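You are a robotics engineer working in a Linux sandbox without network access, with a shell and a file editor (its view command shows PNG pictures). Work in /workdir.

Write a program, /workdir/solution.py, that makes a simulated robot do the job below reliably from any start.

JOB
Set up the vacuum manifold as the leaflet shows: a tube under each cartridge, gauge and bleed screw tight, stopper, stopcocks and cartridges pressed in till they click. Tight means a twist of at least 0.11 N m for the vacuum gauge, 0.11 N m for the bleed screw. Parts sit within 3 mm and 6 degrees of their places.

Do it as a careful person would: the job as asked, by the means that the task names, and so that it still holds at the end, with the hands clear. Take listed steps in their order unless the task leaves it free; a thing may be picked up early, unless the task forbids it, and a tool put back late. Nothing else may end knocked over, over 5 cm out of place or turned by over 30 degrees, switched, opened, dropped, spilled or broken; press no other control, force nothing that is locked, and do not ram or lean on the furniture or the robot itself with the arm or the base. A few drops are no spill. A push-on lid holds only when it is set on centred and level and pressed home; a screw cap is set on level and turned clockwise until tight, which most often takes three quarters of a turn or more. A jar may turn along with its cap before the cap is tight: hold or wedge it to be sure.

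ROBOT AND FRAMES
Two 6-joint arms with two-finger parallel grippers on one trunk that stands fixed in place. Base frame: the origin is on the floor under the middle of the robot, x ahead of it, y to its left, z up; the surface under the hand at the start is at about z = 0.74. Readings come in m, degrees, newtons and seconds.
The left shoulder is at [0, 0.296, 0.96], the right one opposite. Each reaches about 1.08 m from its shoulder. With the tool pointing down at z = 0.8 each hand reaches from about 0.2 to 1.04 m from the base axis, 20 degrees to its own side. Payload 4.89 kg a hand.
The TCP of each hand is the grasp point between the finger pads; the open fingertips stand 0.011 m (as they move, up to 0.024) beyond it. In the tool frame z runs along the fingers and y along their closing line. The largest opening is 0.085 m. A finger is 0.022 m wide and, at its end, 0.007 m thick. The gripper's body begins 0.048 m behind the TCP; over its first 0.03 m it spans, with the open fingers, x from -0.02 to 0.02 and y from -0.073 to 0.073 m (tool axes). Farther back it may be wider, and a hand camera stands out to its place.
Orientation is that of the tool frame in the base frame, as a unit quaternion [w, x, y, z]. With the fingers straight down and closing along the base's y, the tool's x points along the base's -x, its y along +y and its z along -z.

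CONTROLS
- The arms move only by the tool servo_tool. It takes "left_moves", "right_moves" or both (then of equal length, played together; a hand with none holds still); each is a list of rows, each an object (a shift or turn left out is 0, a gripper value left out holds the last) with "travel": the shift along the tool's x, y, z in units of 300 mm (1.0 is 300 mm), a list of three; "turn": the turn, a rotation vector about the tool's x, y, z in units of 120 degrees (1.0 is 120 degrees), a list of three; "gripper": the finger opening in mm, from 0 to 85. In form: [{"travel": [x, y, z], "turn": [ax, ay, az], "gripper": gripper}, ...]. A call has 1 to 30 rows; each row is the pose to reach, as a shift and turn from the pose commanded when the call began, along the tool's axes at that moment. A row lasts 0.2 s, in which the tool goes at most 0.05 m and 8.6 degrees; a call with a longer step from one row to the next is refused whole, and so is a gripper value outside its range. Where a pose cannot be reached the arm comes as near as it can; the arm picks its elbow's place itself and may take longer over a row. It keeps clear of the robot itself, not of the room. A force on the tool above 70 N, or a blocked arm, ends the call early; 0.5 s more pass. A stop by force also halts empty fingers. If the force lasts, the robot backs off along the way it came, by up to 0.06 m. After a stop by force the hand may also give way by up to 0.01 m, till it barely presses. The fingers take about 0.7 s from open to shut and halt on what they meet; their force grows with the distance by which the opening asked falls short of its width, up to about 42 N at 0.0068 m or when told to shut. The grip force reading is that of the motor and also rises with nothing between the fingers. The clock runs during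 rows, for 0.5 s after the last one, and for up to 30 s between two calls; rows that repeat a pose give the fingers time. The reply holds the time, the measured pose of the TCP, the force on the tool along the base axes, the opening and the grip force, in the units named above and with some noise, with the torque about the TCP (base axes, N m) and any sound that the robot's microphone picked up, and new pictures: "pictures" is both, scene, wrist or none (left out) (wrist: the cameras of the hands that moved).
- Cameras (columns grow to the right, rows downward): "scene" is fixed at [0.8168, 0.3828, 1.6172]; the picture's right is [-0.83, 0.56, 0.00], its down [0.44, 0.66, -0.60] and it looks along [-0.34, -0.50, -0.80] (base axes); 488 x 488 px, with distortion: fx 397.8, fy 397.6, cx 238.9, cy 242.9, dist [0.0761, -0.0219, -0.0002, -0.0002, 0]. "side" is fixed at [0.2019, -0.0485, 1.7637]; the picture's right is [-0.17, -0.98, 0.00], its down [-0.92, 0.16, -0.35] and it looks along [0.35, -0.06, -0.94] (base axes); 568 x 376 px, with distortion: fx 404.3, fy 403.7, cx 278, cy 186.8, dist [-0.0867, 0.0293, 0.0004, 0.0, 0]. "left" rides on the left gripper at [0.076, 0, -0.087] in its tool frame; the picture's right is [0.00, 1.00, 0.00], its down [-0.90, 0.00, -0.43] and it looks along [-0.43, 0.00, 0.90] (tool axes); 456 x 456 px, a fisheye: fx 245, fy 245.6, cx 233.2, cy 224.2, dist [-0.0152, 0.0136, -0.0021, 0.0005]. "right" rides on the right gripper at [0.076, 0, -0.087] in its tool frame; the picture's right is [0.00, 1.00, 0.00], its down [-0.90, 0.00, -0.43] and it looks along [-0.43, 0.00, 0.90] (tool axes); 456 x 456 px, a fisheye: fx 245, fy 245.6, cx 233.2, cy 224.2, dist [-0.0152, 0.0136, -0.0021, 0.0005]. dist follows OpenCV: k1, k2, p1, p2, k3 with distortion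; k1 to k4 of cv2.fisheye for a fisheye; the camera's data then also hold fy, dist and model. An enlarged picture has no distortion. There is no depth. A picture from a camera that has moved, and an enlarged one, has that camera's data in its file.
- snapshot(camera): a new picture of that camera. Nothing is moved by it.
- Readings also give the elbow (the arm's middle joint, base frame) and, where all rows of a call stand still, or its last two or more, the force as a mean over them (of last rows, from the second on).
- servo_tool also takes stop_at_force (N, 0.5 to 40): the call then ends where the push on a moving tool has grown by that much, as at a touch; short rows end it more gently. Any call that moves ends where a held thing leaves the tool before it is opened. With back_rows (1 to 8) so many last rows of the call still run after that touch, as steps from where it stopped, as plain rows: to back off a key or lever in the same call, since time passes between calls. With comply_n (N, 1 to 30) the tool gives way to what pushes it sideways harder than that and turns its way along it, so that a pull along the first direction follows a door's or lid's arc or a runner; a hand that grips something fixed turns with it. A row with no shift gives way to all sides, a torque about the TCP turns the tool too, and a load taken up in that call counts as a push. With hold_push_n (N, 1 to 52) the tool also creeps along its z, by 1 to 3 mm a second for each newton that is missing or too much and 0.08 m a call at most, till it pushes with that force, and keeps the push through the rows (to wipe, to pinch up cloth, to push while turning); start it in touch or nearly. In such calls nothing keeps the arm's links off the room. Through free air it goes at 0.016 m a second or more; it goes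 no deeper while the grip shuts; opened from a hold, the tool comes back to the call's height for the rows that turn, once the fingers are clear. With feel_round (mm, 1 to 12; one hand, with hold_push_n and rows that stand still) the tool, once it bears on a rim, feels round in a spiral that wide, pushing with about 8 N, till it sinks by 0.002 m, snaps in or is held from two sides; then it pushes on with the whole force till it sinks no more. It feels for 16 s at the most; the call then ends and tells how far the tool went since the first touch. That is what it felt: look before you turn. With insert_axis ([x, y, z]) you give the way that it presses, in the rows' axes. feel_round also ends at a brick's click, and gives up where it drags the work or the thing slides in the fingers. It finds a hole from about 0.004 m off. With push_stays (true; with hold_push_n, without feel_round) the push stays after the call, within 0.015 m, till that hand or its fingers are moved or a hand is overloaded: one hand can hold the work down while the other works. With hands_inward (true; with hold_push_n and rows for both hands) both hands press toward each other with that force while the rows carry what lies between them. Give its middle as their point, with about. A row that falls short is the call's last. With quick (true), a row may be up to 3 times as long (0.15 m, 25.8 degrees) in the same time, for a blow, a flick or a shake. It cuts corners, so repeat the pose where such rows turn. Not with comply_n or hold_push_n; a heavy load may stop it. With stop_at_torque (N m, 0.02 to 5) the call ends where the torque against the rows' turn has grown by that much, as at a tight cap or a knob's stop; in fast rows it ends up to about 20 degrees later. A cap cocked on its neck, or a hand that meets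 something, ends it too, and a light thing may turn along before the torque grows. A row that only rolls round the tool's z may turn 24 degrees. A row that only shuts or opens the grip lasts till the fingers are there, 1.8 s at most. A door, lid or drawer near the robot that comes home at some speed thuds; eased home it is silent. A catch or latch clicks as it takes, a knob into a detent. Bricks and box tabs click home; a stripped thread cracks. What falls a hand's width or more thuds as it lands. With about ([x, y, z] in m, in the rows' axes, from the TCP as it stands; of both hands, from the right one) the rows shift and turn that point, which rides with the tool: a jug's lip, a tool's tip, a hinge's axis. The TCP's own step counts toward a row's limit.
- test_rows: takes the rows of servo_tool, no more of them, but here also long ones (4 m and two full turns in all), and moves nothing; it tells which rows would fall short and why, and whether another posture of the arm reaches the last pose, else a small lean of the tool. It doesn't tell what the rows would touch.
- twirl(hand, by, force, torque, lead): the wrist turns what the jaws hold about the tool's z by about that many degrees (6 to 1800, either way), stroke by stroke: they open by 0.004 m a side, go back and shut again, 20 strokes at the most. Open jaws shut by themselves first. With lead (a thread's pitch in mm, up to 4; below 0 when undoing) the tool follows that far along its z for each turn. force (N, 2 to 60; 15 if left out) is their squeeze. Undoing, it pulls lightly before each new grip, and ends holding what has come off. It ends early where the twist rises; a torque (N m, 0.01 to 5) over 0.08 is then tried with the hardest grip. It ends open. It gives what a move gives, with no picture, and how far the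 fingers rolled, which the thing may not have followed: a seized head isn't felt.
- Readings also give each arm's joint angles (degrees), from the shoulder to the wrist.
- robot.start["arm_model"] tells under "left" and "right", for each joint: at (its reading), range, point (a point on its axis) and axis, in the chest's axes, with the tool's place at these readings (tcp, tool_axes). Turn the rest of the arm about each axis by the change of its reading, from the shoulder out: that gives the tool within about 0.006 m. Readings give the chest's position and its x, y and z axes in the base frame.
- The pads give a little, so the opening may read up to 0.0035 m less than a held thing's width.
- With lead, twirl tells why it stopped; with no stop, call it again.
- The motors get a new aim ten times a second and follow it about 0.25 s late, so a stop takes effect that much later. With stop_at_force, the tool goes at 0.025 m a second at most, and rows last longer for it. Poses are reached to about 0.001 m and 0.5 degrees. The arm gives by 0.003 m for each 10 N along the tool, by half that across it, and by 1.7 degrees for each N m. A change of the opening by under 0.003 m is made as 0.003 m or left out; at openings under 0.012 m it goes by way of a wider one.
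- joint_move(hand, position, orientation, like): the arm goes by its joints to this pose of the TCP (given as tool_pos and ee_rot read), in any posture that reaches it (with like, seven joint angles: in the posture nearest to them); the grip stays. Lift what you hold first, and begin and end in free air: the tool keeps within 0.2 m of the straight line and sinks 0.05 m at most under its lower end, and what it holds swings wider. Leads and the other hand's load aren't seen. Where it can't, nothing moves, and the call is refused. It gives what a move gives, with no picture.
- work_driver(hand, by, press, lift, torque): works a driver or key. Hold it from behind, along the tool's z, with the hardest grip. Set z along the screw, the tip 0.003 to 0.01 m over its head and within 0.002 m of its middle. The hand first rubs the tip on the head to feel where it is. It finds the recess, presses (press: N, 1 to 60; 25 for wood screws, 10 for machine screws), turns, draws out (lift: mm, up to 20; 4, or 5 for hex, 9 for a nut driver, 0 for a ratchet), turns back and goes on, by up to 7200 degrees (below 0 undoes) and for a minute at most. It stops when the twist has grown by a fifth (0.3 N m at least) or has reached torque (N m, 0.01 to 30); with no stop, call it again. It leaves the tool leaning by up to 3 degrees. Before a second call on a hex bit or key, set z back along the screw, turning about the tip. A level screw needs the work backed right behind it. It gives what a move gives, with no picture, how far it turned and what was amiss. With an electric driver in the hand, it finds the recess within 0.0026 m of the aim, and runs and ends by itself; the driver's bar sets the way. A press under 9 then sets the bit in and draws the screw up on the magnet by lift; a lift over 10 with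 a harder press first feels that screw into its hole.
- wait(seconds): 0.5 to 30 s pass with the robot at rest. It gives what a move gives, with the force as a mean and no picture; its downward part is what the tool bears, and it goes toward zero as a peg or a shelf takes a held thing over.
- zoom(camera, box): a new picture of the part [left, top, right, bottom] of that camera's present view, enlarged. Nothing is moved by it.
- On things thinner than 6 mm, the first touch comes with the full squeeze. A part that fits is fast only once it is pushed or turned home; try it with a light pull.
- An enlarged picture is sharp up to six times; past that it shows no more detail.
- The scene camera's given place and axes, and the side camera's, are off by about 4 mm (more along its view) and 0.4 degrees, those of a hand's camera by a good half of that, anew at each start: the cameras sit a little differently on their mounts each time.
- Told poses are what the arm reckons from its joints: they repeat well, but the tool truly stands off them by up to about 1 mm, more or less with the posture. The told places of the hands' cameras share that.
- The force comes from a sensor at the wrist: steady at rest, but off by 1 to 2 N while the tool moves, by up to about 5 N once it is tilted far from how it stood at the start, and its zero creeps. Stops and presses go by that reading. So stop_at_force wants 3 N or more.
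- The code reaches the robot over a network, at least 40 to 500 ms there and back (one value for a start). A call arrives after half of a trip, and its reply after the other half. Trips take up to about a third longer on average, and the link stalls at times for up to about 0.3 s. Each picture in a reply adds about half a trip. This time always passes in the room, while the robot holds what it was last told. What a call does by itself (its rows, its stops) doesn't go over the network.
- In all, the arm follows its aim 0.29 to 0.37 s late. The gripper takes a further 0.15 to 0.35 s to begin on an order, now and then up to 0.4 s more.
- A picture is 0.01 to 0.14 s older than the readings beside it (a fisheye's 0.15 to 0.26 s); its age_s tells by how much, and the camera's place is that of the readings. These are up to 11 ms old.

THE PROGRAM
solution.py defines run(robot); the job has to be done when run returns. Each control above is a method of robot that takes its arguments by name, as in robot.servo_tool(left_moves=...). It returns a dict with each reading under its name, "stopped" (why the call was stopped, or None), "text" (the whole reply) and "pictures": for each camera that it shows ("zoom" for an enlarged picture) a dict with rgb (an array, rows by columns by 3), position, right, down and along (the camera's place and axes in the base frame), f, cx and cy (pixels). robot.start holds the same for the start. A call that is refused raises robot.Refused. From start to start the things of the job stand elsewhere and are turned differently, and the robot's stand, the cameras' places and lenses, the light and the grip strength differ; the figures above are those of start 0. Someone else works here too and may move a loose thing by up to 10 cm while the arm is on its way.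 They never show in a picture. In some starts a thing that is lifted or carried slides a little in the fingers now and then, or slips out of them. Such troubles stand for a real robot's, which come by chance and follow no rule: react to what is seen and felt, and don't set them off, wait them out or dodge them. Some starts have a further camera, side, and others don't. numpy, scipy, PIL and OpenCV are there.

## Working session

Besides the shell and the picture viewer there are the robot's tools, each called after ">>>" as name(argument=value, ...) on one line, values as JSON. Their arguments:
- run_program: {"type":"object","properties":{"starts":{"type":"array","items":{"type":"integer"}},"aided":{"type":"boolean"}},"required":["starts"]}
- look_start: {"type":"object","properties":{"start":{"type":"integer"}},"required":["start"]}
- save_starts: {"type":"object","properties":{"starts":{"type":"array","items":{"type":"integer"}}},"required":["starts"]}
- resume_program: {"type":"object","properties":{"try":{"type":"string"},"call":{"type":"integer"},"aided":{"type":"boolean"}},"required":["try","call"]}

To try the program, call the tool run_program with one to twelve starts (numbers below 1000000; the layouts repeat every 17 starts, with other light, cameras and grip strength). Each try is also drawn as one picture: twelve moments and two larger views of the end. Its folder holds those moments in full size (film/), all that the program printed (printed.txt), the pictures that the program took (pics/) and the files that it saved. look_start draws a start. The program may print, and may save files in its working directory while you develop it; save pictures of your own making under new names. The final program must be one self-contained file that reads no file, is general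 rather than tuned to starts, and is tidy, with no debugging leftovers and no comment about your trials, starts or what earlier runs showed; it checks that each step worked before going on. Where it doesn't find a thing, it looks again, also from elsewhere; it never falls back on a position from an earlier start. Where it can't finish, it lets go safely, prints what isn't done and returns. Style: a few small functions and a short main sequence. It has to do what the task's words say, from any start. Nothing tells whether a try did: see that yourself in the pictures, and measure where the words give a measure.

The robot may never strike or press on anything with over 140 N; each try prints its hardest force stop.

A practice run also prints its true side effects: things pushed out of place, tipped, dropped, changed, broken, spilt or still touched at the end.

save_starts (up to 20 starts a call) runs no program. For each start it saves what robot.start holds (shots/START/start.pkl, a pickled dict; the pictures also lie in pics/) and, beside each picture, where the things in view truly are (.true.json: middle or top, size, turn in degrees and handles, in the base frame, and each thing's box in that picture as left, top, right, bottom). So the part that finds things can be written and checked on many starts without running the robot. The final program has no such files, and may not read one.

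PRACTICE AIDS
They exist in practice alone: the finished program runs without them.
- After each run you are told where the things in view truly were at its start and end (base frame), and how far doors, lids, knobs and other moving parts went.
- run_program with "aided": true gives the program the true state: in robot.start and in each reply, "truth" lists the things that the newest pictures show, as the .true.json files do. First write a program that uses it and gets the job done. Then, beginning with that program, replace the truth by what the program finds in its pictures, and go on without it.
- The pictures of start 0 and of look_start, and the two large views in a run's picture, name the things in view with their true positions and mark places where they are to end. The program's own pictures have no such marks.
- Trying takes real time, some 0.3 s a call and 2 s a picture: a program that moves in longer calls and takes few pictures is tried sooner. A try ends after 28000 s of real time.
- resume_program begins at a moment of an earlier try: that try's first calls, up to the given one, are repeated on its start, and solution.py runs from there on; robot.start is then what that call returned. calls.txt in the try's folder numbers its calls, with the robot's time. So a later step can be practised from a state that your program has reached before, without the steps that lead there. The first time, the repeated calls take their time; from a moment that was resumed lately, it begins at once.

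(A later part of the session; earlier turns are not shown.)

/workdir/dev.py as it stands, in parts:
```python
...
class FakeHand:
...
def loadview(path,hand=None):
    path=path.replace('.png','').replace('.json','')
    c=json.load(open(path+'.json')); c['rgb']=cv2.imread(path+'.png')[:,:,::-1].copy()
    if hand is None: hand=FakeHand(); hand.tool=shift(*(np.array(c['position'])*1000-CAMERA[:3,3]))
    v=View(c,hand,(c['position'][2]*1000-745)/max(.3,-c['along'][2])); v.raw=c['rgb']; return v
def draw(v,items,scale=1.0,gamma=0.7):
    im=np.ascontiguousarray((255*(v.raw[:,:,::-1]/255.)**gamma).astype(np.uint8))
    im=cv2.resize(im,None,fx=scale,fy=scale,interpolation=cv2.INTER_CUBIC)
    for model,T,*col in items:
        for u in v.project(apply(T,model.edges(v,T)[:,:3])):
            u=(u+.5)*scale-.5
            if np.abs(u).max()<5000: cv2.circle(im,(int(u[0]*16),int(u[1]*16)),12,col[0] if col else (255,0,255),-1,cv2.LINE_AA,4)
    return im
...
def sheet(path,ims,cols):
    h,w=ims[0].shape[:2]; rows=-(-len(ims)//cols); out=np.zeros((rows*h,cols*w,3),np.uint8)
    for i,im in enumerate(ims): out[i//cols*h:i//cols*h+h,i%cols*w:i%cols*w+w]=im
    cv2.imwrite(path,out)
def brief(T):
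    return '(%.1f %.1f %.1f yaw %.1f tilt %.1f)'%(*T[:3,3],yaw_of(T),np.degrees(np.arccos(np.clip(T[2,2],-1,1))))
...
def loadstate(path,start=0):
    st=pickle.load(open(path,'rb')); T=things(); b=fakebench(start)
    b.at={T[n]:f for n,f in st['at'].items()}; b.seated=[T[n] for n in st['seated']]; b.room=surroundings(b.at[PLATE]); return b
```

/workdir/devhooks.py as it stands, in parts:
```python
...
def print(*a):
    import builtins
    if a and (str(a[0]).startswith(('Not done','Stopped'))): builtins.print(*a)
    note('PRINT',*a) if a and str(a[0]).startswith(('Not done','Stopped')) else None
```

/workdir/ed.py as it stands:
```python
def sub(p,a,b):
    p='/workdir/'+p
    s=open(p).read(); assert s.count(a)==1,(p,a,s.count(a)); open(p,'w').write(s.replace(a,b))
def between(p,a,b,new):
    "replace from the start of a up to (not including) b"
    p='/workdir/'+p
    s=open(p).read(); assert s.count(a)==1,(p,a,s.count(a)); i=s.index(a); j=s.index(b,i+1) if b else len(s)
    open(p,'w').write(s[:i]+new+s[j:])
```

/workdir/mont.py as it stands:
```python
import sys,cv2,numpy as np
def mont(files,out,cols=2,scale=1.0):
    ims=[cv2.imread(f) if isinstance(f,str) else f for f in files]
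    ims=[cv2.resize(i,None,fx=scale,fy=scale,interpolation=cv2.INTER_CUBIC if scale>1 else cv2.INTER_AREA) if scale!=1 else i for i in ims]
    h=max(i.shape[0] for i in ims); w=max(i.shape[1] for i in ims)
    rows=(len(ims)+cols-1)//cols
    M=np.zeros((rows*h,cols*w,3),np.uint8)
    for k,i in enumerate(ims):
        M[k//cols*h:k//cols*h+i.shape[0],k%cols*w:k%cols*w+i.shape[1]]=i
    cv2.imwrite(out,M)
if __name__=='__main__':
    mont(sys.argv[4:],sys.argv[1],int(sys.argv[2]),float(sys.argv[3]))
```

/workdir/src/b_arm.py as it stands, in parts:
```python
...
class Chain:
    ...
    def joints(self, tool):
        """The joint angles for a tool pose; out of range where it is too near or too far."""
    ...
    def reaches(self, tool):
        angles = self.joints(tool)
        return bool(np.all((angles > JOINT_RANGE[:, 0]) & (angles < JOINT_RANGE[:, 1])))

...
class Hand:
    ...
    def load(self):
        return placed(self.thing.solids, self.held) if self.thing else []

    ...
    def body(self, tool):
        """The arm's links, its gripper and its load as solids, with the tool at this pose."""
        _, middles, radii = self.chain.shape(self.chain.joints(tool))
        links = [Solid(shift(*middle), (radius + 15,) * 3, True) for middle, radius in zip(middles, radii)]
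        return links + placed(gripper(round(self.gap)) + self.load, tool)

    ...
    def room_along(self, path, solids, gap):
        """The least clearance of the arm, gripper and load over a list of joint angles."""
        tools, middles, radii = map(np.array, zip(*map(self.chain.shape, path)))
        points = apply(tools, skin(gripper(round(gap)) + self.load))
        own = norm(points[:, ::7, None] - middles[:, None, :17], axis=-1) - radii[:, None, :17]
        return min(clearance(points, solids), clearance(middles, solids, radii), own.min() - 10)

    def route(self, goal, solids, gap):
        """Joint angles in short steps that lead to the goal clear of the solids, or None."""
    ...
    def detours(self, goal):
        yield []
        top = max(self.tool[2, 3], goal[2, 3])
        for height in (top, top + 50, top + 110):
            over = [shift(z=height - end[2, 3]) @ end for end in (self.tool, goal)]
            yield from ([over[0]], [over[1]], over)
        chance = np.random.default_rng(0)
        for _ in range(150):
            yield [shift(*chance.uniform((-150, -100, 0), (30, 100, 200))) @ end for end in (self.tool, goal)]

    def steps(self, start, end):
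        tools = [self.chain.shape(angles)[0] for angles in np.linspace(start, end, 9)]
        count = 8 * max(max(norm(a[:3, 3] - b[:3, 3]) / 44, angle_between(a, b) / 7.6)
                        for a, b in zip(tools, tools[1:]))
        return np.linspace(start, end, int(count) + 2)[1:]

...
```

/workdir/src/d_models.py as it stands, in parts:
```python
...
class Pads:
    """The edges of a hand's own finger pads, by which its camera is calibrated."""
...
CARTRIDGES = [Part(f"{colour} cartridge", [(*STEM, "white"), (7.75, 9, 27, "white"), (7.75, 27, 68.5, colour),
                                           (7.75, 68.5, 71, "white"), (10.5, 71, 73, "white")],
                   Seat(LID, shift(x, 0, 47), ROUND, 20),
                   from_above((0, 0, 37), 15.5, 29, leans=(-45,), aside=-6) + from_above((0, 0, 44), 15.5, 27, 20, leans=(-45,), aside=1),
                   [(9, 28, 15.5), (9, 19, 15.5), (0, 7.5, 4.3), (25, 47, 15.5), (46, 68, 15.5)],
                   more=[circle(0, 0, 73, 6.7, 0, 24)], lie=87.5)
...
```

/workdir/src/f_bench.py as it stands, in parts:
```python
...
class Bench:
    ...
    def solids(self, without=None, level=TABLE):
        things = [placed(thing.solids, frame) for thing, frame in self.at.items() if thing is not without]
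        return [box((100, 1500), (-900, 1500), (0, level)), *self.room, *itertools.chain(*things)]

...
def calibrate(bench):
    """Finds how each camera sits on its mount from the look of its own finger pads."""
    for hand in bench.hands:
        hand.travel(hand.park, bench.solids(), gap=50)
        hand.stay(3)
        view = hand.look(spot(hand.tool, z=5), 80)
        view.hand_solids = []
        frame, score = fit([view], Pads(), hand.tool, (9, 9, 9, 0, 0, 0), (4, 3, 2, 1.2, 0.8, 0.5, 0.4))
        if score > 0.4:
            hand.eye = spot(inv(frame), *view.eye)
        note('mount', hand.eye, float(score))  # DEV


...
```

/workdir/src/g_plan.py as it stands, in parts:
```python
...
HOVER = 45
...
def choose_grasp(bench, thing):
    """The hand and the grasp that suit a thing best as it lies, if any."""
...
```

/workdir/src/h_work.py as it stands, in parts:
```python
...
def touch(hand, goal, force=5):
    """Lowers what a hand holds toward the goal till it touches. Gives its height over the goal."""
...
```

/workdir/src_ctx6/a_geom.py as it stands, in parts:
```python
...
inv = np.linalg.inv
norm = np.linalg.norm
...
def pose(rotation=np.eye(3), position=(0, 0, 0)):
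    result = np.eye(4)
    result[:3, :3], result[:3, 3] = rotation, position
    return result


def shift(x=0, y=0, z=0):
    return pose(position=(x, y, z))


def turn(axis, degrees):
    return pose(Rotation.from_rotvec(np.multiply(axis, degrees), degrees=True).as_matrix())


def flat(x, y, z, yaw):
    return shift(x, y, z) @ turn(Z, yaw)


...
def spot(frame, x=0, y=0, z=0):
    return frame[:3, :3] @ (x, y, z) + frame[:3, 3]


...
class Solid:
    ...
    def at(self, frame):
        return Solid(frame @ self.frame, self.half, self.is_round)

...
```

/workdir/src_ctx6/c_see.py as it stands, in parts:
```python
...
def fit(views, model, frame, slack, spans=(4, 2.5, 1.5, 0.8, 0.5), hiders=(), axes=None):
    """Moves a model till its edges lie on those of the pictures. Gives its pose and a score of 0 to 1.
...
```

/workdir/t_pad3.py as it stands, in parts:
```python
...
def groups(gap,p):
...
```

View /workdir/v/a.png

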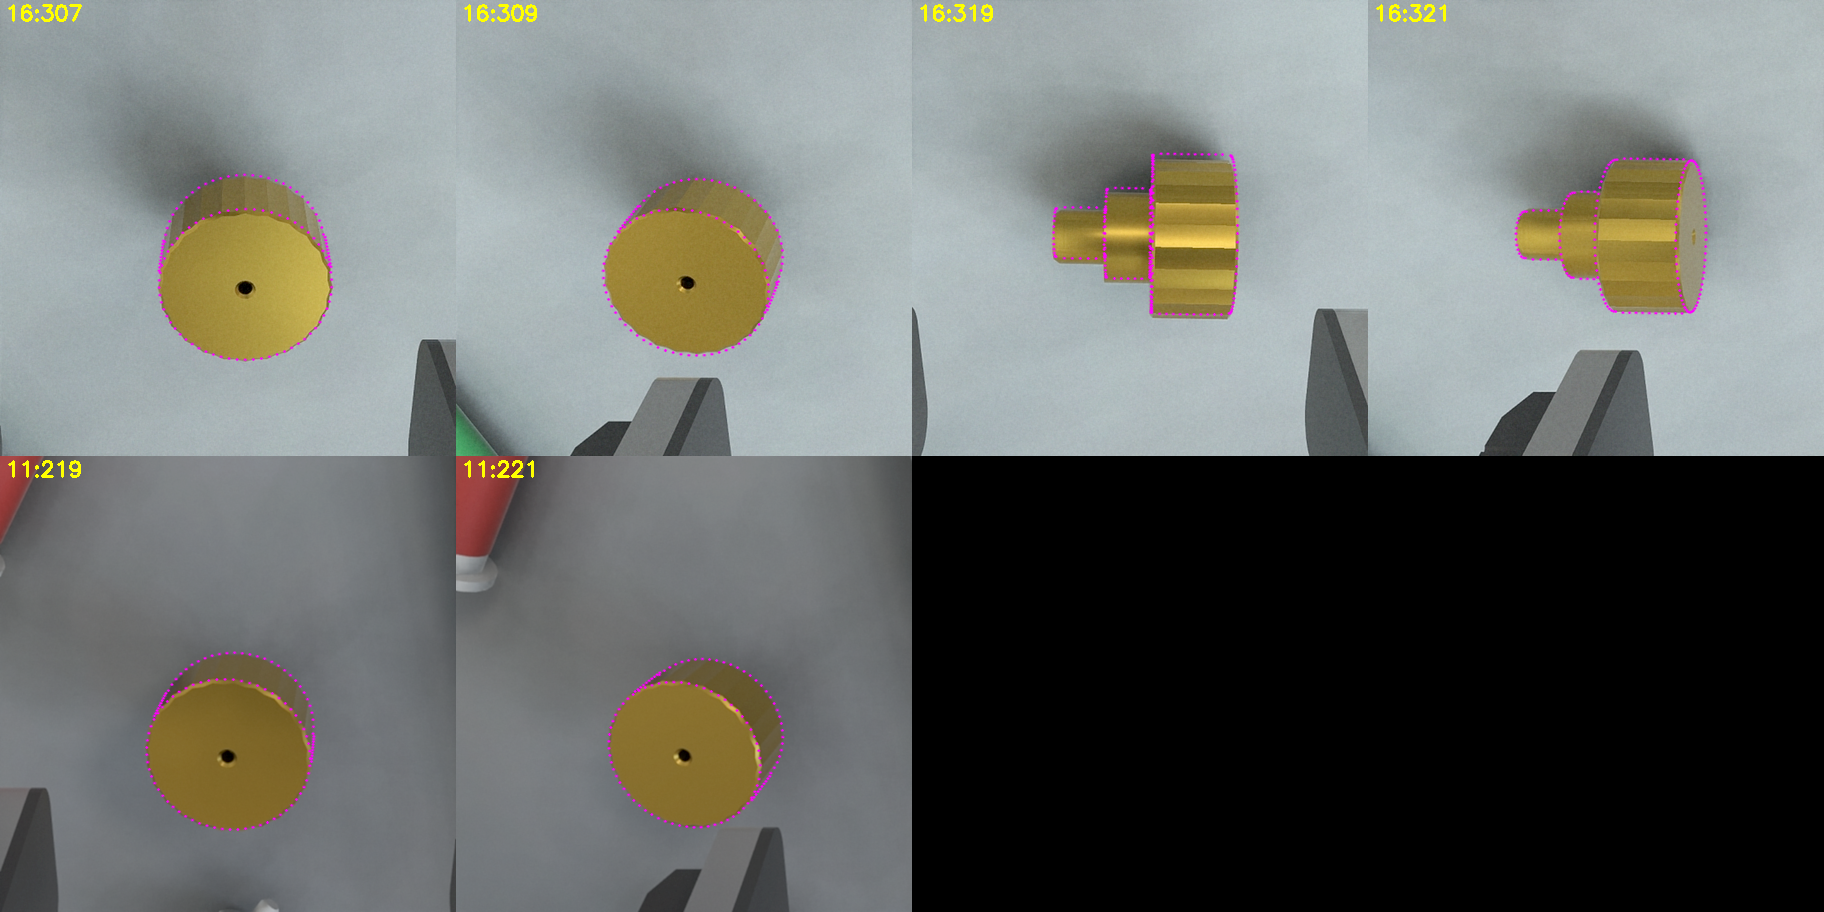

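```bash
cd /workdir && grep -h "## mount" runs/02[38]*/log.txt | sed 's/## mount//' | paste - - - -; cat > t_cal.py <<'EOF'
from dev import *
import sys
ims=[]
for run in sorted(glob.glob('runs/028*'))+sorted(glob.glob('runs/023*')):
    f=open(run+'/views.pkl','rb'); recs=[pickle.load(f) for _ in range(2)]
    files=sorted(glob.glob(run+'/pics/*_zoom.png'),key=lambda p:int(p.split('/')[-1].split('_')[0]))
    for r,p in zip(recs,files):
        h=FakeHand(); h.tool=r['tool']; h.gap=r['gap']; v=loadview(p,h); v.hand_solids=[]
        res=[]
        for d in [(0,0,0)]+list(itertools.product((-3,3),(-3,3),(-4,4))):
            fr,s=fit([v],Pads(),h.tool@shift(*d),(9,9,9,0,0,0),(4,3,2,1.2,0.8,0.5,0.4)); res.append((s,spot(inv(fr),*v.eye),fr))
        best=max(res,key=lambda r:r[0])
        print(run[5:],r['hand'][0],'%.2f'%res[0][0],res[0][1],'%.2f'%best[0],best[1],sum(norm(r[1]-best[1])<0.5 for r in res))
        if res[0][0]<0.6: ims+=[draw(v,[(Pads(),res[0][2])]),draw(v,[(Pads(),best[2])])]
sheet('v/a.png',ims,min(4,len(ims)))
EOF
python3 t_cal.py | awk '{print}' | cut -c1-90
```

```text
 [ 76.12  -0.02 -87.01] 0.80	 [ 74.68   0.76 -84.45] 0.77	 [ 78.34  -0.56 -89.55] 0.79	 [ 75.98   1.6  -85.55] 0.79
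 [ 77.56  -0.25 -92.07] 0.84	 [ 77.06  -2.87 -88.65] 0.73	 [ 76.    -2.45 -86.95] 0.83	 [ 74.65   2.78 -89.76] 0.81
 [ 75.3   -0.99 -88.57] 0.79	 [ 78.38   1.96 -92.43] 0.75	 [ 77.4   -0.79 -87.85] 0.83	 [ 77.43   0.4  -88.39] 0.81
 [ 77.49  -0.7  -88.55] 0.80	 [ 74.06  -1.52 -84.58] 0.83	 [ 77.64  -0.32 -87.43] 0.80	 [ 75.84   0.47 -83.48] 0.77
 [ 74.52   3.3  -87.8 ] 0.82	 [ 78.75   1.28 -86.09] 0.80	 [ 76.45  -0.5  -82.69] 0.85	 [ 76.66  -0.25 -86.66] 0.79
 [ 74.54   0.39 -83.29] 0.78	 [ 76.   0. -87.] 0.23	 [ 76.76   0.54 -86.38] 0.83	 [ 73.79   0.29 -83.89] 0.79
 [ 80.24   0.94 -92.81] 0.81	 [ 75.09   0.19 -85.27] 0.81	 [ 74.61   1.81 -90.96] 0.80	 [ 76.34  -1.06 -85.08] 0.74
 [ 74.3    0.3  -83.24] 0.84	 [ 77.24   0.96 -87.76] 0.81	 [ 74.05   2.4  -82.26] 0.82	 [ 76.   0. -87.] 0.35
 [ 74.62   1.21 -85.91] 0.80	 [ 76.89  -1.53 -87.78] 0.76	 [ 74.81   0.81 -87.17] 0.79	 [ 78.06   0.88 -88.3 ] 0.74
 [ 76.46   0.01 -88.43] 0.79	 [ 70.67  -0.07 -79.6 ] 0.78	 [ 70.82  -0.67 -79.45] 0.80	 [ 77.12   0.46 -86.42] 0.75
 [ 75.8   -0.29 -87.63] 0.83	 [ 76.   0. -87.] 0.36		
028_start10 l 0.85 [ 76.45  -0.5  -82.69] 0.85 [ 76.45  -0.5  -82.69] 5
028_start10 r 0.79 [ 76.66  -0.25 -86.66] 0.79 [ 76.66  -0.25 -86.66] 4
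028_start11 l 0.78 [ 74.54   0.39 -83.29] 0.78 [ 74.54   0.39 -83.29] 7
028_start11 r 0.23 [ 81.09  -0.63 -88.68] 0.73 [ 73.77  -3.91 -86.44] 4
028_start12 l 0.83 [ 76.76   0.54 -86.38] 0.83 [ 76.76   0.54 -86.39] 5
028_start12 r 0.79 [ 73.79   0.29 -83.89] 0.79 [ 73.8    0.29 -83.89] 5
028_start13 l 0.81 [ 80.24   0.94 -92.81] 0.81 [ 80.25   0.94 -92.81] 3
028_start13 r 0.81 [ 75.09   0.19 -85.27] 0.81 [ 75.09   0.19 -85.28] 6
028_start14 l 0.80 [ 74.61   1.81 -90.96] 0.80 [ 74.6    1.81 -90.96] 4
028_start14 r 0.74 [ 76.34  -1.06 -85.08] 0.75 [ 76.34  -1.06 -85.08] 5
028_start15 l 0.84 [ 74.3    0.3  -83.24] 0.84 [ 74.3    0.3  -83.25] 5
028_start15 r 0.81 [ 77.24   0.96 -87.76] 0.81 [ 77.24   0.96 -87.76] 5
028_start16 l 0.82 [ 74.05   2.4  -82.26] 0.82 [ 74.05   2.4  -82.27] 5
028_start16 r 0.35 [ 80.98   0.86 -92.12] 0.76 [ 73.06   3.84 -80.6 ] 4
028_start18 l 0.80 [ 74.62   1.21 -85.91] 0.80 [ 74.62   1.21 -85.92] 5
028_start18 r 0.76 [ 76.89  -1.53 -87.78] 0.76 [ 76.89  -1.53 -87.78] 5
028_start19 l 0.79 [ 74.81   0.81 -87.17] 0.79 [ 74.81   0.81 -87.18] 5
028_start19 r 0.74 [ 78.06   0.88 -88.3 ] 0.74 [ 78.06   0.88 -88.31] 3
028_start20 l 0.79 [ 76.46   0.01 -88.43] 0.79 [ 76.46   0.01 -88.42] 6
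028_start20 r 0.78 [ 70.67  -0.07 -79.6 ] 0.78 [ 70.67  -0.07 -79.61] 3
028_start21 l 0.80 [ 70.82  -0.67 -79.45] 0.80 [ 70.82  -0.67 -79.45] 3
028_start21 r 0.75 [ 77.12   0.46 -86.42] 0.75 [ 77.12   0.46 -86.42] 5
028_start9 l 0.83 [ 75.8   -0.29 -87.63] 0.84 [ 75.8   -0.29 -87.63] 5
028_start9 r 0.36 [ 71.31   1.33 -77.08] 0.81 [ 76.95   4.01 -86.05] 3
023_start0 l 0.80 [ 76.12  -0.02 -87.01] 0.80 [ 76.12  -0.02 -86.98] 4
023_start0 r 0.77 [ 74.68   0.76 -84.45] 0.77 [ 74.68   0.76 -84.46] 5
023_start1 l 0.79 [ 78.34  -0.56 -89.55] 0.79 [ 78.34  -0.56 -89.55] 4
023_start1 r 0.79 [ 75.98   1.6  -85.55] 0.79 [ 75.98   1.6  -85.54] 5
023_start2 l 0.84 [ 77.56  -0.25 -92.07] 0.84 [ 77.56  -0.25 -92.09] 5
023_start2 r 0.73 [ 77.06  -2.87 -88.65] 0.73 [ 77.06  -2.87 -88.64] 5
023_start3 l 0.83 [ 76.    -2.45 -86.95] 0.83 [ 76.    -2.45 -86.94] 5
023_start3 r 0.81 [ 74.65   2.78 -89.76] 0.81 [ 74.65   2.78 -89.76] 5
023_start4 l 0.79 [ 75.3   -0.99 -88.57] 0.79 [ 75.3   -0.99 -88.57] 5
023_start4 r 0.75 [ 78.38   1.96 -92.43] 0.75 [ 78.38   1.96 -92.44] 5
023_start5 l 0.83 [ 77.4   -0.79 -87.85] 0.83 [ 77.4   -0.79 -87.85] 5
023_start5 r 0.81 [ 77.43   0.4  -88.39] 0.81 [ 77.44   0.4  -88.4 ] 6
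023_start6 l 0.80 [ 77.49  -0.7  -88.55] 0.80 [ 77.49  -0.7  -88.54] 5
023_start6 r 0.83 [ 74.06  -1.52 -84.58] 0.83 [ 74.06  -1.52 -84.58] 5
023_start7 l 0.80 [ 77.64  -0.32 -87.43] 0.80 [ 77.64  -0.32 -87.43] 6
023_start7 r 0.77 [ 75.84   0.47 -83.48] 0.77 [ 75.84   0.47 -83.48] 5
023_start8 l 0.82 [ 74.52   3.3  -87.8 ] 0.82 [ 74.52   3.3  -87.8 ] 5
023_start8 r 0.80 [ 78.75   1.28 -86.09] 0.80 [ 78.75   1.28 -86.09] 5
```

```bash
cd /workdir && python3 - <<'EOF'
from ed import *
sub('src/f_bench.py','''        frame, score = fit([view], Pads(), hand.tool, (9, 9, 9, 0, 0, 0), (4, 3, 2, 1.2, 0.8, 0.5, 0.4))
        if score > 0.4:
''','''        frame, score = max((fit([view], Pads(), hand.tool @ shift(*guess), (9, 9, 9, 0, 0, 0), (4, 3, 2, 1.2, 0.8, 0.5, 0.4))
                            for guess in itertools.product((0, -4, 4), (0, -4, 4), (0, -6, 6))), key=lambda item: item[1])
        if score > 0.45:
''')
EOF
./lg 028_start12 "===== purple cart" 14 150; ./lg 028_start18 "===== blue cart" 10 150; ./cx 028_start18 "TROUBLE the left arm has no free" 8 8 1 | cut -c1-150; ./cx 028_start14 "TROUBLE the left arm has no free" 3 8 1 | cut -c1-150
```

```text
## ===== purple cartridge call 662 t 1519.10
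## plan purple cartridge left seat w 15.50 room 70.00 (504.2 -171.3 768.3 38.0 137.5)
## TROUBLE the left arm has no free way
## plan purple cartridge left seat w 15.50 room 70.00 (504.2 -171.3 768.3 38.0 137.5)
## TROUBLE the left arm has no free way
## plan purple cartridge left seat w 15.50 room 70.00 (504.2 -171.3 768.3 38.0 137.5)
## TROUBLE the left arm has no free way
## plan purple cartridge left seat w 15.50 room 70.00 (504.2 -171.3 768.3 38.0 137.5)
## TROUBLE the left arm has no free way
## plan purple cartridge left seat w 15.50 room 70.00 (504.2 -171.3 768.3 38.0 137.5)
## TROUBLE the left arm has no free way
## plan purple cartridge left seat w 15.50 room 70.00 (504.2 -171.3 768.3 38.0 137.5)
## TROUBLE the left arm has no free way
## plan purple cartridge left seat w 15.50 room 70.00 (504.2 -171.3 768.3 38.0 137.5)
## ===== blue cartridge call 666 t 1724.60
## plan blue cartridge left seat w 15.50 room 70.00 (415.1 -112.1 768.5 37.5 137.8)
## TROUBLE the left arm has no free way
## plan blue cartridge left seat w 15.50 room 70.00 (415.1 -112.1 768.5 37.5 137.8)
## TROUBLE the left arm has no free way
## plan blue cartridge left seat w 15.50 room 70.00 (415.1 -112.1 768.5 37.5 137.8)
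## TROUBLE the left arm has no free way
## plan blue cartridge left seat w 15.50 room 70.00 (415.1 -112.1 768.5 37.5 137.8)
## TROUBLE the left arm has no free way
## plan blue cartridge left seat w 15.50 room 70.00 (415.1 -112.1 768.5 37.5 137.8)
## measure red cartridge 0.63 0.46 0.63 0.47 (543.1 -271.3 756.0 21.7 94.3) was (541.0 -269.1 746.9 -157.9 87.4)
## plan red cartridge left seat w 15.50 room 22.22 (485.4 -292.8 769.3 20.2 130.7)
556 1448.5s l n5 -> (453.6 -304.9 798.5 20.1 130.9) gap 26.9 F[ 2.2 -0.5 -5. ] 
557 1451.0s l n8 saf=8 -> (480.2 -295.1 774.5 20.1 130.9) gap 26.9 F[ 1.8 -0.3 -5.4] 
558 1453.2s l n6 saf=6 -> (485.7 -292.6 769.5 20.1 130.9) gap 26.9 F[ 1.5 -0.2 -4.6] 
559 1455.1s l n2 -> (485.7 -292.6 769.6 20.3 130.6) gap 15.7 F[ 1.6 -0.1 -5. ] 
560 1456.7s l n3 -> (485.8 -292.8 783.3 20.3 130.6) gap 15.7 F[ 2.4 0.3 -5.3] 
561 1458.6s l n5 -> (453.7 -304.8 812.3 20.3 130.6) gap 15.7 F[ 2.3 0.4 -5.1] 
## TROUBLE the left arm has no free way
## TROUBLE the left arm has no free way
## TROUBLE the left arm has no free way
562 1493.0s l n17 -> (488.8 -184.2 847.4 115.5 149.2) gap 15.7 F[ 0.7 0.5 -2.9] 
563 1497.3s l n17 -> (481.0 -162.5 937.0 -129.8 146.2) gap 15.7 F[-1.4 0.4 0.4] 
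564 1501.6s l n17 -> (456.2 -241.6 808.4 -70.1 135.0) gap 15.7 F[-2.9 1. 2.3] 
565 1507.2s l n24 saf=4 -> (456.0 -241.9 767.9 -70.2 135.1) gap 15.7 F[-2.4 -0.4 3.1] STOP 24 force |
566 1508.9s l n2 -> (456.0 -241.9 767.9 -70.2 135.1) gap 27.2 F[-2.4 -0.3 2.2] 
567 1511.2s l n7 -> (439.6 -198.9 813.3 -70.1 135.1) gap 27.2 F[-2.6 -0.3 1.8] 
--
## held gauge 0.66 d[0.0 -0.3 0.7 | 0.0 0.0 -0.0] gap 15.60
185 357.2s r n24 -> (568.3 -65.1 961.6 -166.2 101.1) gap 15.6 F[-3.5 -1.2 1.3] 
## held gauge 0.66 d[0.0 0.0 0.0 | -0.0 0.1 0.0] gap 15.60
## TROUBLE the left arm has no free way
## held gauge 0.66 d[0.0 0.0 -0.0 | 0.0 0.1 0.0] gap 15.60
188 359.5s r n3 -> (568.3 -65.2 961.6 -166.2 101.1) gap 15.6 F[-3.7 -0.8 1.5] 
## held gauge 0.67 d[0.0 -0.0 -0.0 | 0.0 0.1 -0.0] gap 15.60
## TROUBLE the left arm has no free way
## held gauge 0.67 d[0.0 0.0 -0.0 | 0.0 0.1 -0.0] gap 15.60
191 361.7s r n3 -> (568.3 -64.1 961.4 -166.0 100.8) gap 15.6 F[-3.1 -1.6 1. ] 
## held gauge 0.66 d[0.0 -0.2 0.0 | 0.0 0.1 -0.0] gap 15.60
## TROUBLE the left arm has no free way
--
```

```bash
cd /workdir && cat > t_route.py <<'EOF'
from dev import *
b=loadstate('runs/028_start12/state_purple_cartridge.pkl',12)
c=CARTRIDGES[4]
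h,g=choose_grasp(b,c)
goal=b.at[c]@g.pose@shift(z=-HOVER)
print(h.name,brief(goal),h.chain.joints(h.tool),h.chain.joints(goal),h.chain.reaches(goal))
S=b.solids()+h.other.body(h.other.tool)
print([h.room_along([h.chain.joints(t)],S,37) for t in (h.tool,goal)])
print(h.route(goal,S,37) is not None)
h.tool=h.aim=flat(650,-100,980,-90)@turn(X,180)@turn(Y,-45)
print(h.chain.joints(h.tool),h.room_along([h.chain.joints(h.tool)],S,37))
t=time.time();print(h.route(goal,S,37) is not None,time.time()-t)
EOF
python3 t_route.py; grep -B6 "===== purple cart" runs/028_start12/log.txt | cut -c1-150;  grep -B6 "===== blue cart" runs/028_start18/log.txt | cut -c1-150
```

```text
left (480.2 -190.0 801.5 yaw 38.0 tilt 137.5) [ -9.32 -23.49 114.6   91.11  90.    -9.32] [ 57.67  52.72  72.92 120.47 132.29 -82.34] True
[70, np.float64(23.8719348177184)]
True
[ 41.03  73.19   0.    39.91 122.23 140.91] 38.7774707232332
False 11.943086862564087
659 1514.7s l servo moves=8 hold_push_n=18 insert_axis=[0.7111404619154997, -0.009261488691892195, 0.7029889531520535] -> (698.3 -72.8 935.7 yaw -118.
## pressed blue cartridge 18 0.22 True
660 1517.0s l servo moves=2 -> (698.2 -72.7 935.9 yaw -118.7 tilt 133.9) gap 29.1 F[ 0.1 -1.2  0.2] T[0.09 0.06 0.07]  
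661 1519.1s l servo moves=7 -> (677.0 -113.0 972.5 yaw -118.9 tilt 134.8) gap 29.1 F[ 0.9 -0.7 -0.6] T[0.12 0.11 0.1 ]  
662 zoom l f=665
## seated blue cartridge 0.63 d[-0.1 -0.5 0.1 | 0.0 0.4 -0.0]
## ===== purple cartridge call 662 t 1519.10
663 1719.6s l servo moves=8 hold_push_n=18 insert_axis=[0.7081828880687231, -0.008214111298806337, 0.7059812500500372] -> (629.8 -20.0 935.7 yaw -105.
## pressed green cartridge 18 0.13 True
664 1722.3s l servo moves=2 -> (629.7 -20.0 936.0 yaw -105.3 tilt 134.0) gap 29.1 F[ 4.2  0.9 -7.3] T[0.59 0.27 0.34]  
665 1724.6s l servo moves=7 -> (618.2 -63.9 970.5 yaw -105.6 tilt 135.0) gap 29.1 F[ 4.1  1.  -8.1] T[0.65 0.25 0.33]  
666 zoom l f=662
## seated green cartridge 0.64 d[-0.1 0.3 0.5 | -0.2 -0.1 -0.0]
## ===== blue cartridge call 666 t 1724.60
```

```bash
cd /workdir && cat > t_route.py <<'EOF'
from dev import *
def rec(run,n):
    f=open(run+'/views.pkl','rb')
    while True:
        r=pickle.load(f)
        if r['n']==n: return r
b=loadstate('runs/028_start12/state_purple_cartridge.pkl',12)
c=CARTRIDGES[4]
h=b.hands[0]; h.tool=h.aim=rec('runs/028_start12',662)['tool']; h.gap=29
h,g=choose_grasp(b,c)
goal=b.at[c]@g.pose@shift(z=-HOVER)
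print(h.name,brief(goal),h.chain.joints(h.tool),h.chain.joints(goal),h.chain.reaches(goal))
S=b.solids()+h.other.body(h.other.tool)
print([h.room_along([h.chain.joints(t)],S,37) for t in (h.tool,goal)])
for k,stops in enumerate(h.detours(goal)):
    if k>22: break
    c=[h.chain.joints(t) for t in (h.tool,*stops,goal)]
    print([round(float(h.room_along(h.steps(a,b),S,37))) for a,b in zip(c,c[1:])], [h.chain.reaches(s) for s in stops])
print(h.route(h.park,S,37) is not None)
EOF
python3 t_route.py
```

```text
left (480.2 -190.0 801.5 yaw 38.0 tilt 137.5) [ 43.05  60.73  29.15  75.19 133.23 110.26] [ 57.67  52.72  72.92 120.47 132.29 -82.34] True
[np.float64(32.52269004684341), np.float64(23.8719348177184)]
[1] []
[33, 1] [True]
[-50, -17] [True]
[33, -50, -17] [True, True]
[45, -5] [True]
[-59, -29] [True]
[45, -52, -29] [True, True]
[45, -17] [False]
[-64, -48] [True]
[45, -70, -48] [False, True]
[34, -54, 19] [False, True]
[44, 1, 19] [True, True]
[32, -50, 22] [False, True]
[8, -40, 20] [True, True]
[34, -48, -18] [False, True]
[46, -29, 24] [True, True]
[44, -56, 23] [True, True]
[44, -45, 5] [False, True]
[36, -25, 23] [True, True]
[-13, -50, 24] [False, True]
[-4, -48, 23] [True, True]
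[40, -13, 19] [True, True]
[41, -28, 9] [True, True]
True
```

```bash
cd /workdir && python3 - <<'EOF'
from ed import *
sub('src/b_arm.py','''            yield from ([over[0]], [over[1]], over)
''','''            yield from ([over[0]], [over[1]], over)
        yield from ([self.park], [self.park, over[1]], [over[0], self.park], [over[0], self.park, over[1]])
''')
EOF
for s in 11 14 15 19 20; do echo "=== S$s"; ./cx 028_start$s "TROUBLE the \w+ cartridge did not click" 34 0 1 | grep -v "^--" | grep -E "##|saf|hold" | cut -c1-140 | sed -E 's/insert_axis=\[[^]]*\]//' | tail -14; done
```

```text
=== S11
771 1911.3s l n8 saf=8 -> (496.6 -13.8 852.0 -162.8 122.7) gap 28.9 F[-0.4 1.1 -0.1] 
772 1913.8s l n7 saf=6 -> (496.9 -20.7 847.9 -162.8 122.5) gap 28.9 F[ 0.3 1. -0.7] 
## carrier lid 0.82 (670.8 -79.7 830.6 -91.7 0.0) d[-3.3 2.9 -0.2 | -0.0 0.0 -0.4]
## held red cartridge 0.48 d[-0.0 -0.4 -0.9 | 0.3 -0.0 -0.2] gap 15.20
783 1940.6s l n15 saf=6 -> (669.0 -21.8 943.6 -106.6 134.8) gap 15.2 F[-1.5 2.6 0.1] STOP 7 force |
## touch red cartridge 7.95
784 1943.4s l n8 hold_push_n=18  -> (669.1 -22.2 943.4 -106.5 13
## pressed red cartridge 18 7.75 False
785 1946.1s l n8 hold_push_n=26  -> (669.6 -22.8 943.6 -106.5 134
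## pressed red cartridge 26 7.95 False
789 1958.7s l n17 saf=5 -> (673.3 -9.6 969.7 -106.6 179.7) gap 0.0 F[-0.4 -0.3 0.2] 
## touch None -4.93
## pressed top red cartridge -4.93 False
## TROUBLE the red cartridge did not click
=== S14
632 1427.8s l n8 saf=8 -> (549.1 -23.0 867.3 -1.8 146.5) gap 29.2 F[-0.9 0.2 0.5] 
633 1429.9s l n7 saf=6 -> (548.5 -27.0 860.8 -1.8 146.5) gap 29.2 F[-0.9 -0.1 0.2] 
## carrier lid 0.88 (726.1 -19.8 831.0 -89.0 0.0) d[-0.3 -0.9 0.0 | -0.0 0.0 -0.4]
## held green cartridge 0.55 d[-0.0 -0.1 2.4 | -0.4 -0.1 0.4] gap 15.60
644 1456.0s l n15 saf=6 -> (721.6 -21.2 945.7 -103.2 134.8) gap 15.6 F[ 0.2 -2.4 0.8] STOP 8 force |
## touch green cartridge 7.49
645 1458.3s l n8 hold_push_n=18  -> (721.6 -21.5 945.6 -103.3 134.
## pressed green cartridge 18 7.39 False
646 1460.6s l n8 hold_push_n=26  -> (721.4 -21.7 945.6 -102.8 134.
## pressed green cartridge 26 7.39 False
650 1468.9s l n17 saf=5 -> (725.8 -5.9 984.6 -103.3 179.7) gap 0.0 F[-0.3 -0.6 0.7] STOP 8 force |
## touch None 9.64
## pressed top green cartridge 9.64 False
## TROUBLE the green cartridge did not click
=== S15
827 2395.9s r n8 saf=8 -> (574.8 -92.8 772.8 -25.5 137.9) gap 26.8 F[-1.7 -0.2 -1. ] 
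828 2398.1s r n7 saf=6 -> (579.7 -95.0 767.2 -25.5 137.9) gap 26.8 F[-2.1 0. -1. ] 
## carrier lid 0.83 (817.8 -10.1 830.2 -88.8 0.0) d[0.5 -0.2 -0.1 | -0.0 0.0 0.2]
## held blue cartridge 0.39 d[-0.0 -0.1 1.3 | 0.2 -0.0 -0.1] gap 15.60
837 2413.9s r n15 saf=6 -> (813.6 -43.3 946.5 -103.7 134.8) gap 15.6 F[-1.1 0.4 0.4] STOP 9 force |
## touch blue cartridge 7.77
838 2416.3s r n8 hold_push_n=18  -> (813.4 -43.8 946.2 -103.2 134
## pressed blue cartridge 18 7.47 False
839 2418.7s r n8 hold_push_n=26  -> (813.7 -44.1 946.1 -102.9 133
## pressed blue cartridge 26 7.37 False
843 2428.1s r n17 saf=5 -> (817.8 -24.2 984.6 -103.9 179.8) gap 0.0 F[-1.1 0.6 1. ] STOP 8 force |
## touch None 10.44
## pressed top blue cartridge 10.44 False
## TROUBLE the blue cartridge did not click
=== S19
754 1952.0s l n8 saf=8 -> (498.6 -22.6 864.4 174.7 140.6) gap 28.7 F[0.7 1.7 0.4] 
755 1953.8s l n6 saf=6 -> (498.5 -27.2 858.5 174.7 140.6) gap 28.7 F[0.9 1.3 1. ] 
## carrier lid 0.85 (665.8 -89.5 830.1 -89.9 0.0) d[-0.4 0.5 0.3 | -0.0 0.0 -0.1]
## held red cartridge 0.52 d[-0.0 0.1 -0.5 | -0.1 -0.0 0.1] gap 15.70
766 1975.3s l n15 saf=6 -> (662.5 -31.6 943.4 -104.8 134.7) gap 15.7 F[0.6 0.6 1.7] STOP 7 force |
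## touch red cartridge 7.96
767 1977.5s l n8 hold_push_n=18  -> (662.1 -32.1 943.1 -104.7 134.
## pressed red cartridge 18 7.66 False
768 1979.8s l n8 hold_push_n=26  -> (662.1 -32.3 943.0 -104.6 134
## pressed red cartridge 26 7.56 False
772 1990.3s l n17 saf=5 -> (665.0 -19.0 968.9 -104.7 179.9) gap 0.0 F[0.7 0.7 1.2] 
## touch None -5.21
## pressed top red cartridge -5.21 False
## TROUBLE the red cartridge did not click
=== S20
924 2404.2s l n8 saf=8 -> (522.7 -20.6 856.3 18.5 129.0) gap 29.2 F[ 1.6 -1. 0.7] 
925 2406.4s l n6 saf=6 -> (525.1 -26.0 851.9 18.5 128.9) gap 29.2 F[ 1.3 -1.6 0.5] 
## carrier lid 0.88 (709.0 -31.7 830.7 -88.3 0.0) d[-0.2 -0.2 -0.1 | -0.0 0.0 0.0]
## held green cartridge 0.59 d[0.0 0.1 2.4 | -0.1 0.0 0.1] gap 15.60
936 2435.2s l n14 saf=6 -> (705.5 -32.7 944.4 -103.2 135.0) gap 15.6 F[-2.9 -1.5 0.1] STOP 8 force |
## touch green cartridge 7.22
937 2437.8s l n8 hold_push_n=18  -> (705.1 -32.7 944.3 -102.6 1
## pressed green cartridge 18 7.12 False
938 2440.4s l n8 hold_push_n=26  -> (705.0 -33.0 944.2 -102.5 134.
## pressed green cartridge 26 7.02 False
942 2450.7s l n17 saf=5 -> (708.3 -17.6 984.5 -103.0 179.8) gap 0.0 F[-0.9 -1.9 1.3] STOP 8 force |
## touch None 9.85
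## pressed top green cartridge 9.85 False
## TROUBLE the green cartridge did not click
```

```bash
cd /workdir && cat > t_reg.py <<'EOF'
import re,glob,numpy as np
rows={}
for f in sorted(glob.glob('runs/028*/log.txt')):
    if f.split('/')[1] in ('028_start9','028_start11','028_start16'): continue
    held=None;lid=None;touch=[]
    for l in open(f):
        m=re.match(r'## held (\w+ ?\w*) ([\d.]+) d\[(\S+) (\S+) (\S+) \| (\S+) (\S+) (\S+)\]',l)
        if m: held=[float(x) for x in m.groups()[2:]]; touch=[]
        m=re.match(r'## carrier lid \S+ \(\S+ \S+ (\S+)',l)
        if m: lid=float(m[1])
        m=re.match(r'## touch .* (\S+)$',l)
        if m: touch.append(float(m[1]))
        m=re.match(r'## pressed (\w+ ?[a-z]*) 18 (\S+) (\w+)',l)
        if m: rows.setdefault(m[1].split()[-1],[]).append((held[2],held[1],held[4],lid-831,touch[0],len(touch),float(m[2]),m[3]=='True'))
np.set_printoptions(precision=1,suppress=True,linewidth=150)
for k,r in rows.items():
    r=np.array(r,float); ok=r[:,-1]>0
    A=np.column_stack([r[ok,0],r[ok,3],np.ones(ok.sum())]); c=np.linalg.lstsq(A,r[ok,6],rcond=None)[0]
    print(k,len(r),ok.sum(),'slope held,lid,const',c.round(2).tolist(),'std',r[ok,6].std().round(2),(r[ok,6]-A@c).std().round(2),'held std',r[:,0].std().round(2),r[:,0].mean().round(2),'lid',r[:,3].mean().round(2),r[:,3].std().round(2))
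    if k=='cartridge': print(r)
EOF
python3 t_reg.py
```

```text
stopper 7 1 slope held,lid,const [0.12, 0.74, -1.24] std 0.0 0.0 held std 0.38 -0.31 lid -0.59 0.19
stopcock 40 39 slope held,lid,const [-0.01, -0.1, 0.07] std 0.49 0.49 held std 0.5 -0.11 lid -0.66 0.33
cartridge 39 34 slope held,lid,const [-0.38, -0.2, -0.26] std 0.55 0.51 held std 0.67 0.49 lid -0.68 0.45
[[  0.3   0.    0.   -0.8   6.2   1.    0.2   1. ]
 [  0.1  -0.1   0.1  -0.8   6.1   1.   -0.3   1. ]
 [ -0.1  -0.3  -0.   -1.1   9.6   8.    0.    1. ]
 [ -0.1  -0.   -0.   -1.2   6.8   1.    0.3   1. ]
 [  0.    0.2  -0.   -0.9   7.5   1.   -1.4   1. ]
 [  0.9   0.2   0.1  -0.8   7.3   1.    0.1   1. ]
 [  0.6   0.4   0.1  -1.7   6.9   1.   -0.1   1. ]
 [ -0.4   0.4  -0.   -1.2   5.4   1.   -0.6   1. ]
 [  0.5  -0.1   0.1  -0.7   6.1   1.    0.2   1. ]
 [ -0.2   0.2   0.    0.    7.2   1.   -0.    1. ]
 [  0.2  -0.2  -0.    0.    9.6   2.   -0.1   1. ]
 [  2.4  -0.1  -0.1   0.    7.5   1.    7.4   0. ]
 [  0.5   0.2   0.1  -0.5   7.4   1.    0.2   1. ]
 [  2.1  -0.1  -0.1  -0.3   5.9   1.   -1.8   1. ]
 [ -0.1   0.4   0.1  -0.9   7.    1.   -0.    1. ]
 [ -0.1   0.5  -0.   -0.6   6.1   1.   -0.4   1. ]
 [ -0.1   0.   -0.   -0.7   5.9   1.    0.    1. ]
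 [  1.3  -0.1  -0.   -0.8   7.8   1.    7.5   0. ]
 [  0.1  -0.1   0.1  -0.8   5.5   1.   -0.4   1. ]
 [  0.2  -0.2   0.1  -0.8   6.3   1.   -0.4   1. ]
 [  0.5  -0.   -0.   -0.6   4.8   1.   -1.6   1. ]
 [  0.3   0.    0.1  -1.1   6.4   1.    0.1   1. ]
 [  1.1   0.   -0.1  -0.9   4.8   1.   -1.4   1. ]
 [ -0.5   0.1  -0.   -0.9   8.    1.    7.7   0. ]
 [  0.6   0.    0.1  -0.5   5.8   1.   -0.3   1. ]
 [  0.    0.    0.   -0.7   6.7   1.   -0.4   1. ]
 [  0.8  -0.    0.1  -1.    7.2   1.    0.2   1. ]
 [ -0.2  -0.1   0.1   0.7   5.8   1.   -0.3   1. ]
 [  0.3   0.1   0.1   0.3   9.4   2.    0.1   1. ]
 [  0.1   0.    0.1  -0.7   6.2   1.    0.2   1. ]
 [  0.6  -0.2   0.1  -0.2   5.8   1.   -0.9   1. ]
 [  2.4   0.1   0.   -0.3   7.2   1.    7.1   0. ]
 [  0.4   0.1  -0.1  -0.3  -5.5   1.  -25.9   0. ]
 [  0.4  -0.1  -0.   -0.7   6.2   1.    0.1   1. ]
 [  0.9  -0.2   0.1  -1.3   6.7   1.    0.2   1. ]
 [  0.8   0.1   0.1  -0.8   6.2   1.   -0.1   1. ]
 [  1.   -0.1   0.1  -0.8   5.8   1.   -0.1   1. ]
 [  0.6   0.1   0.1  -1.1   6.3   1.    0.3   1. ]
 [  0.9   0.1   0.   -0.9   5.3   1.   -0.5   1. ]]
```

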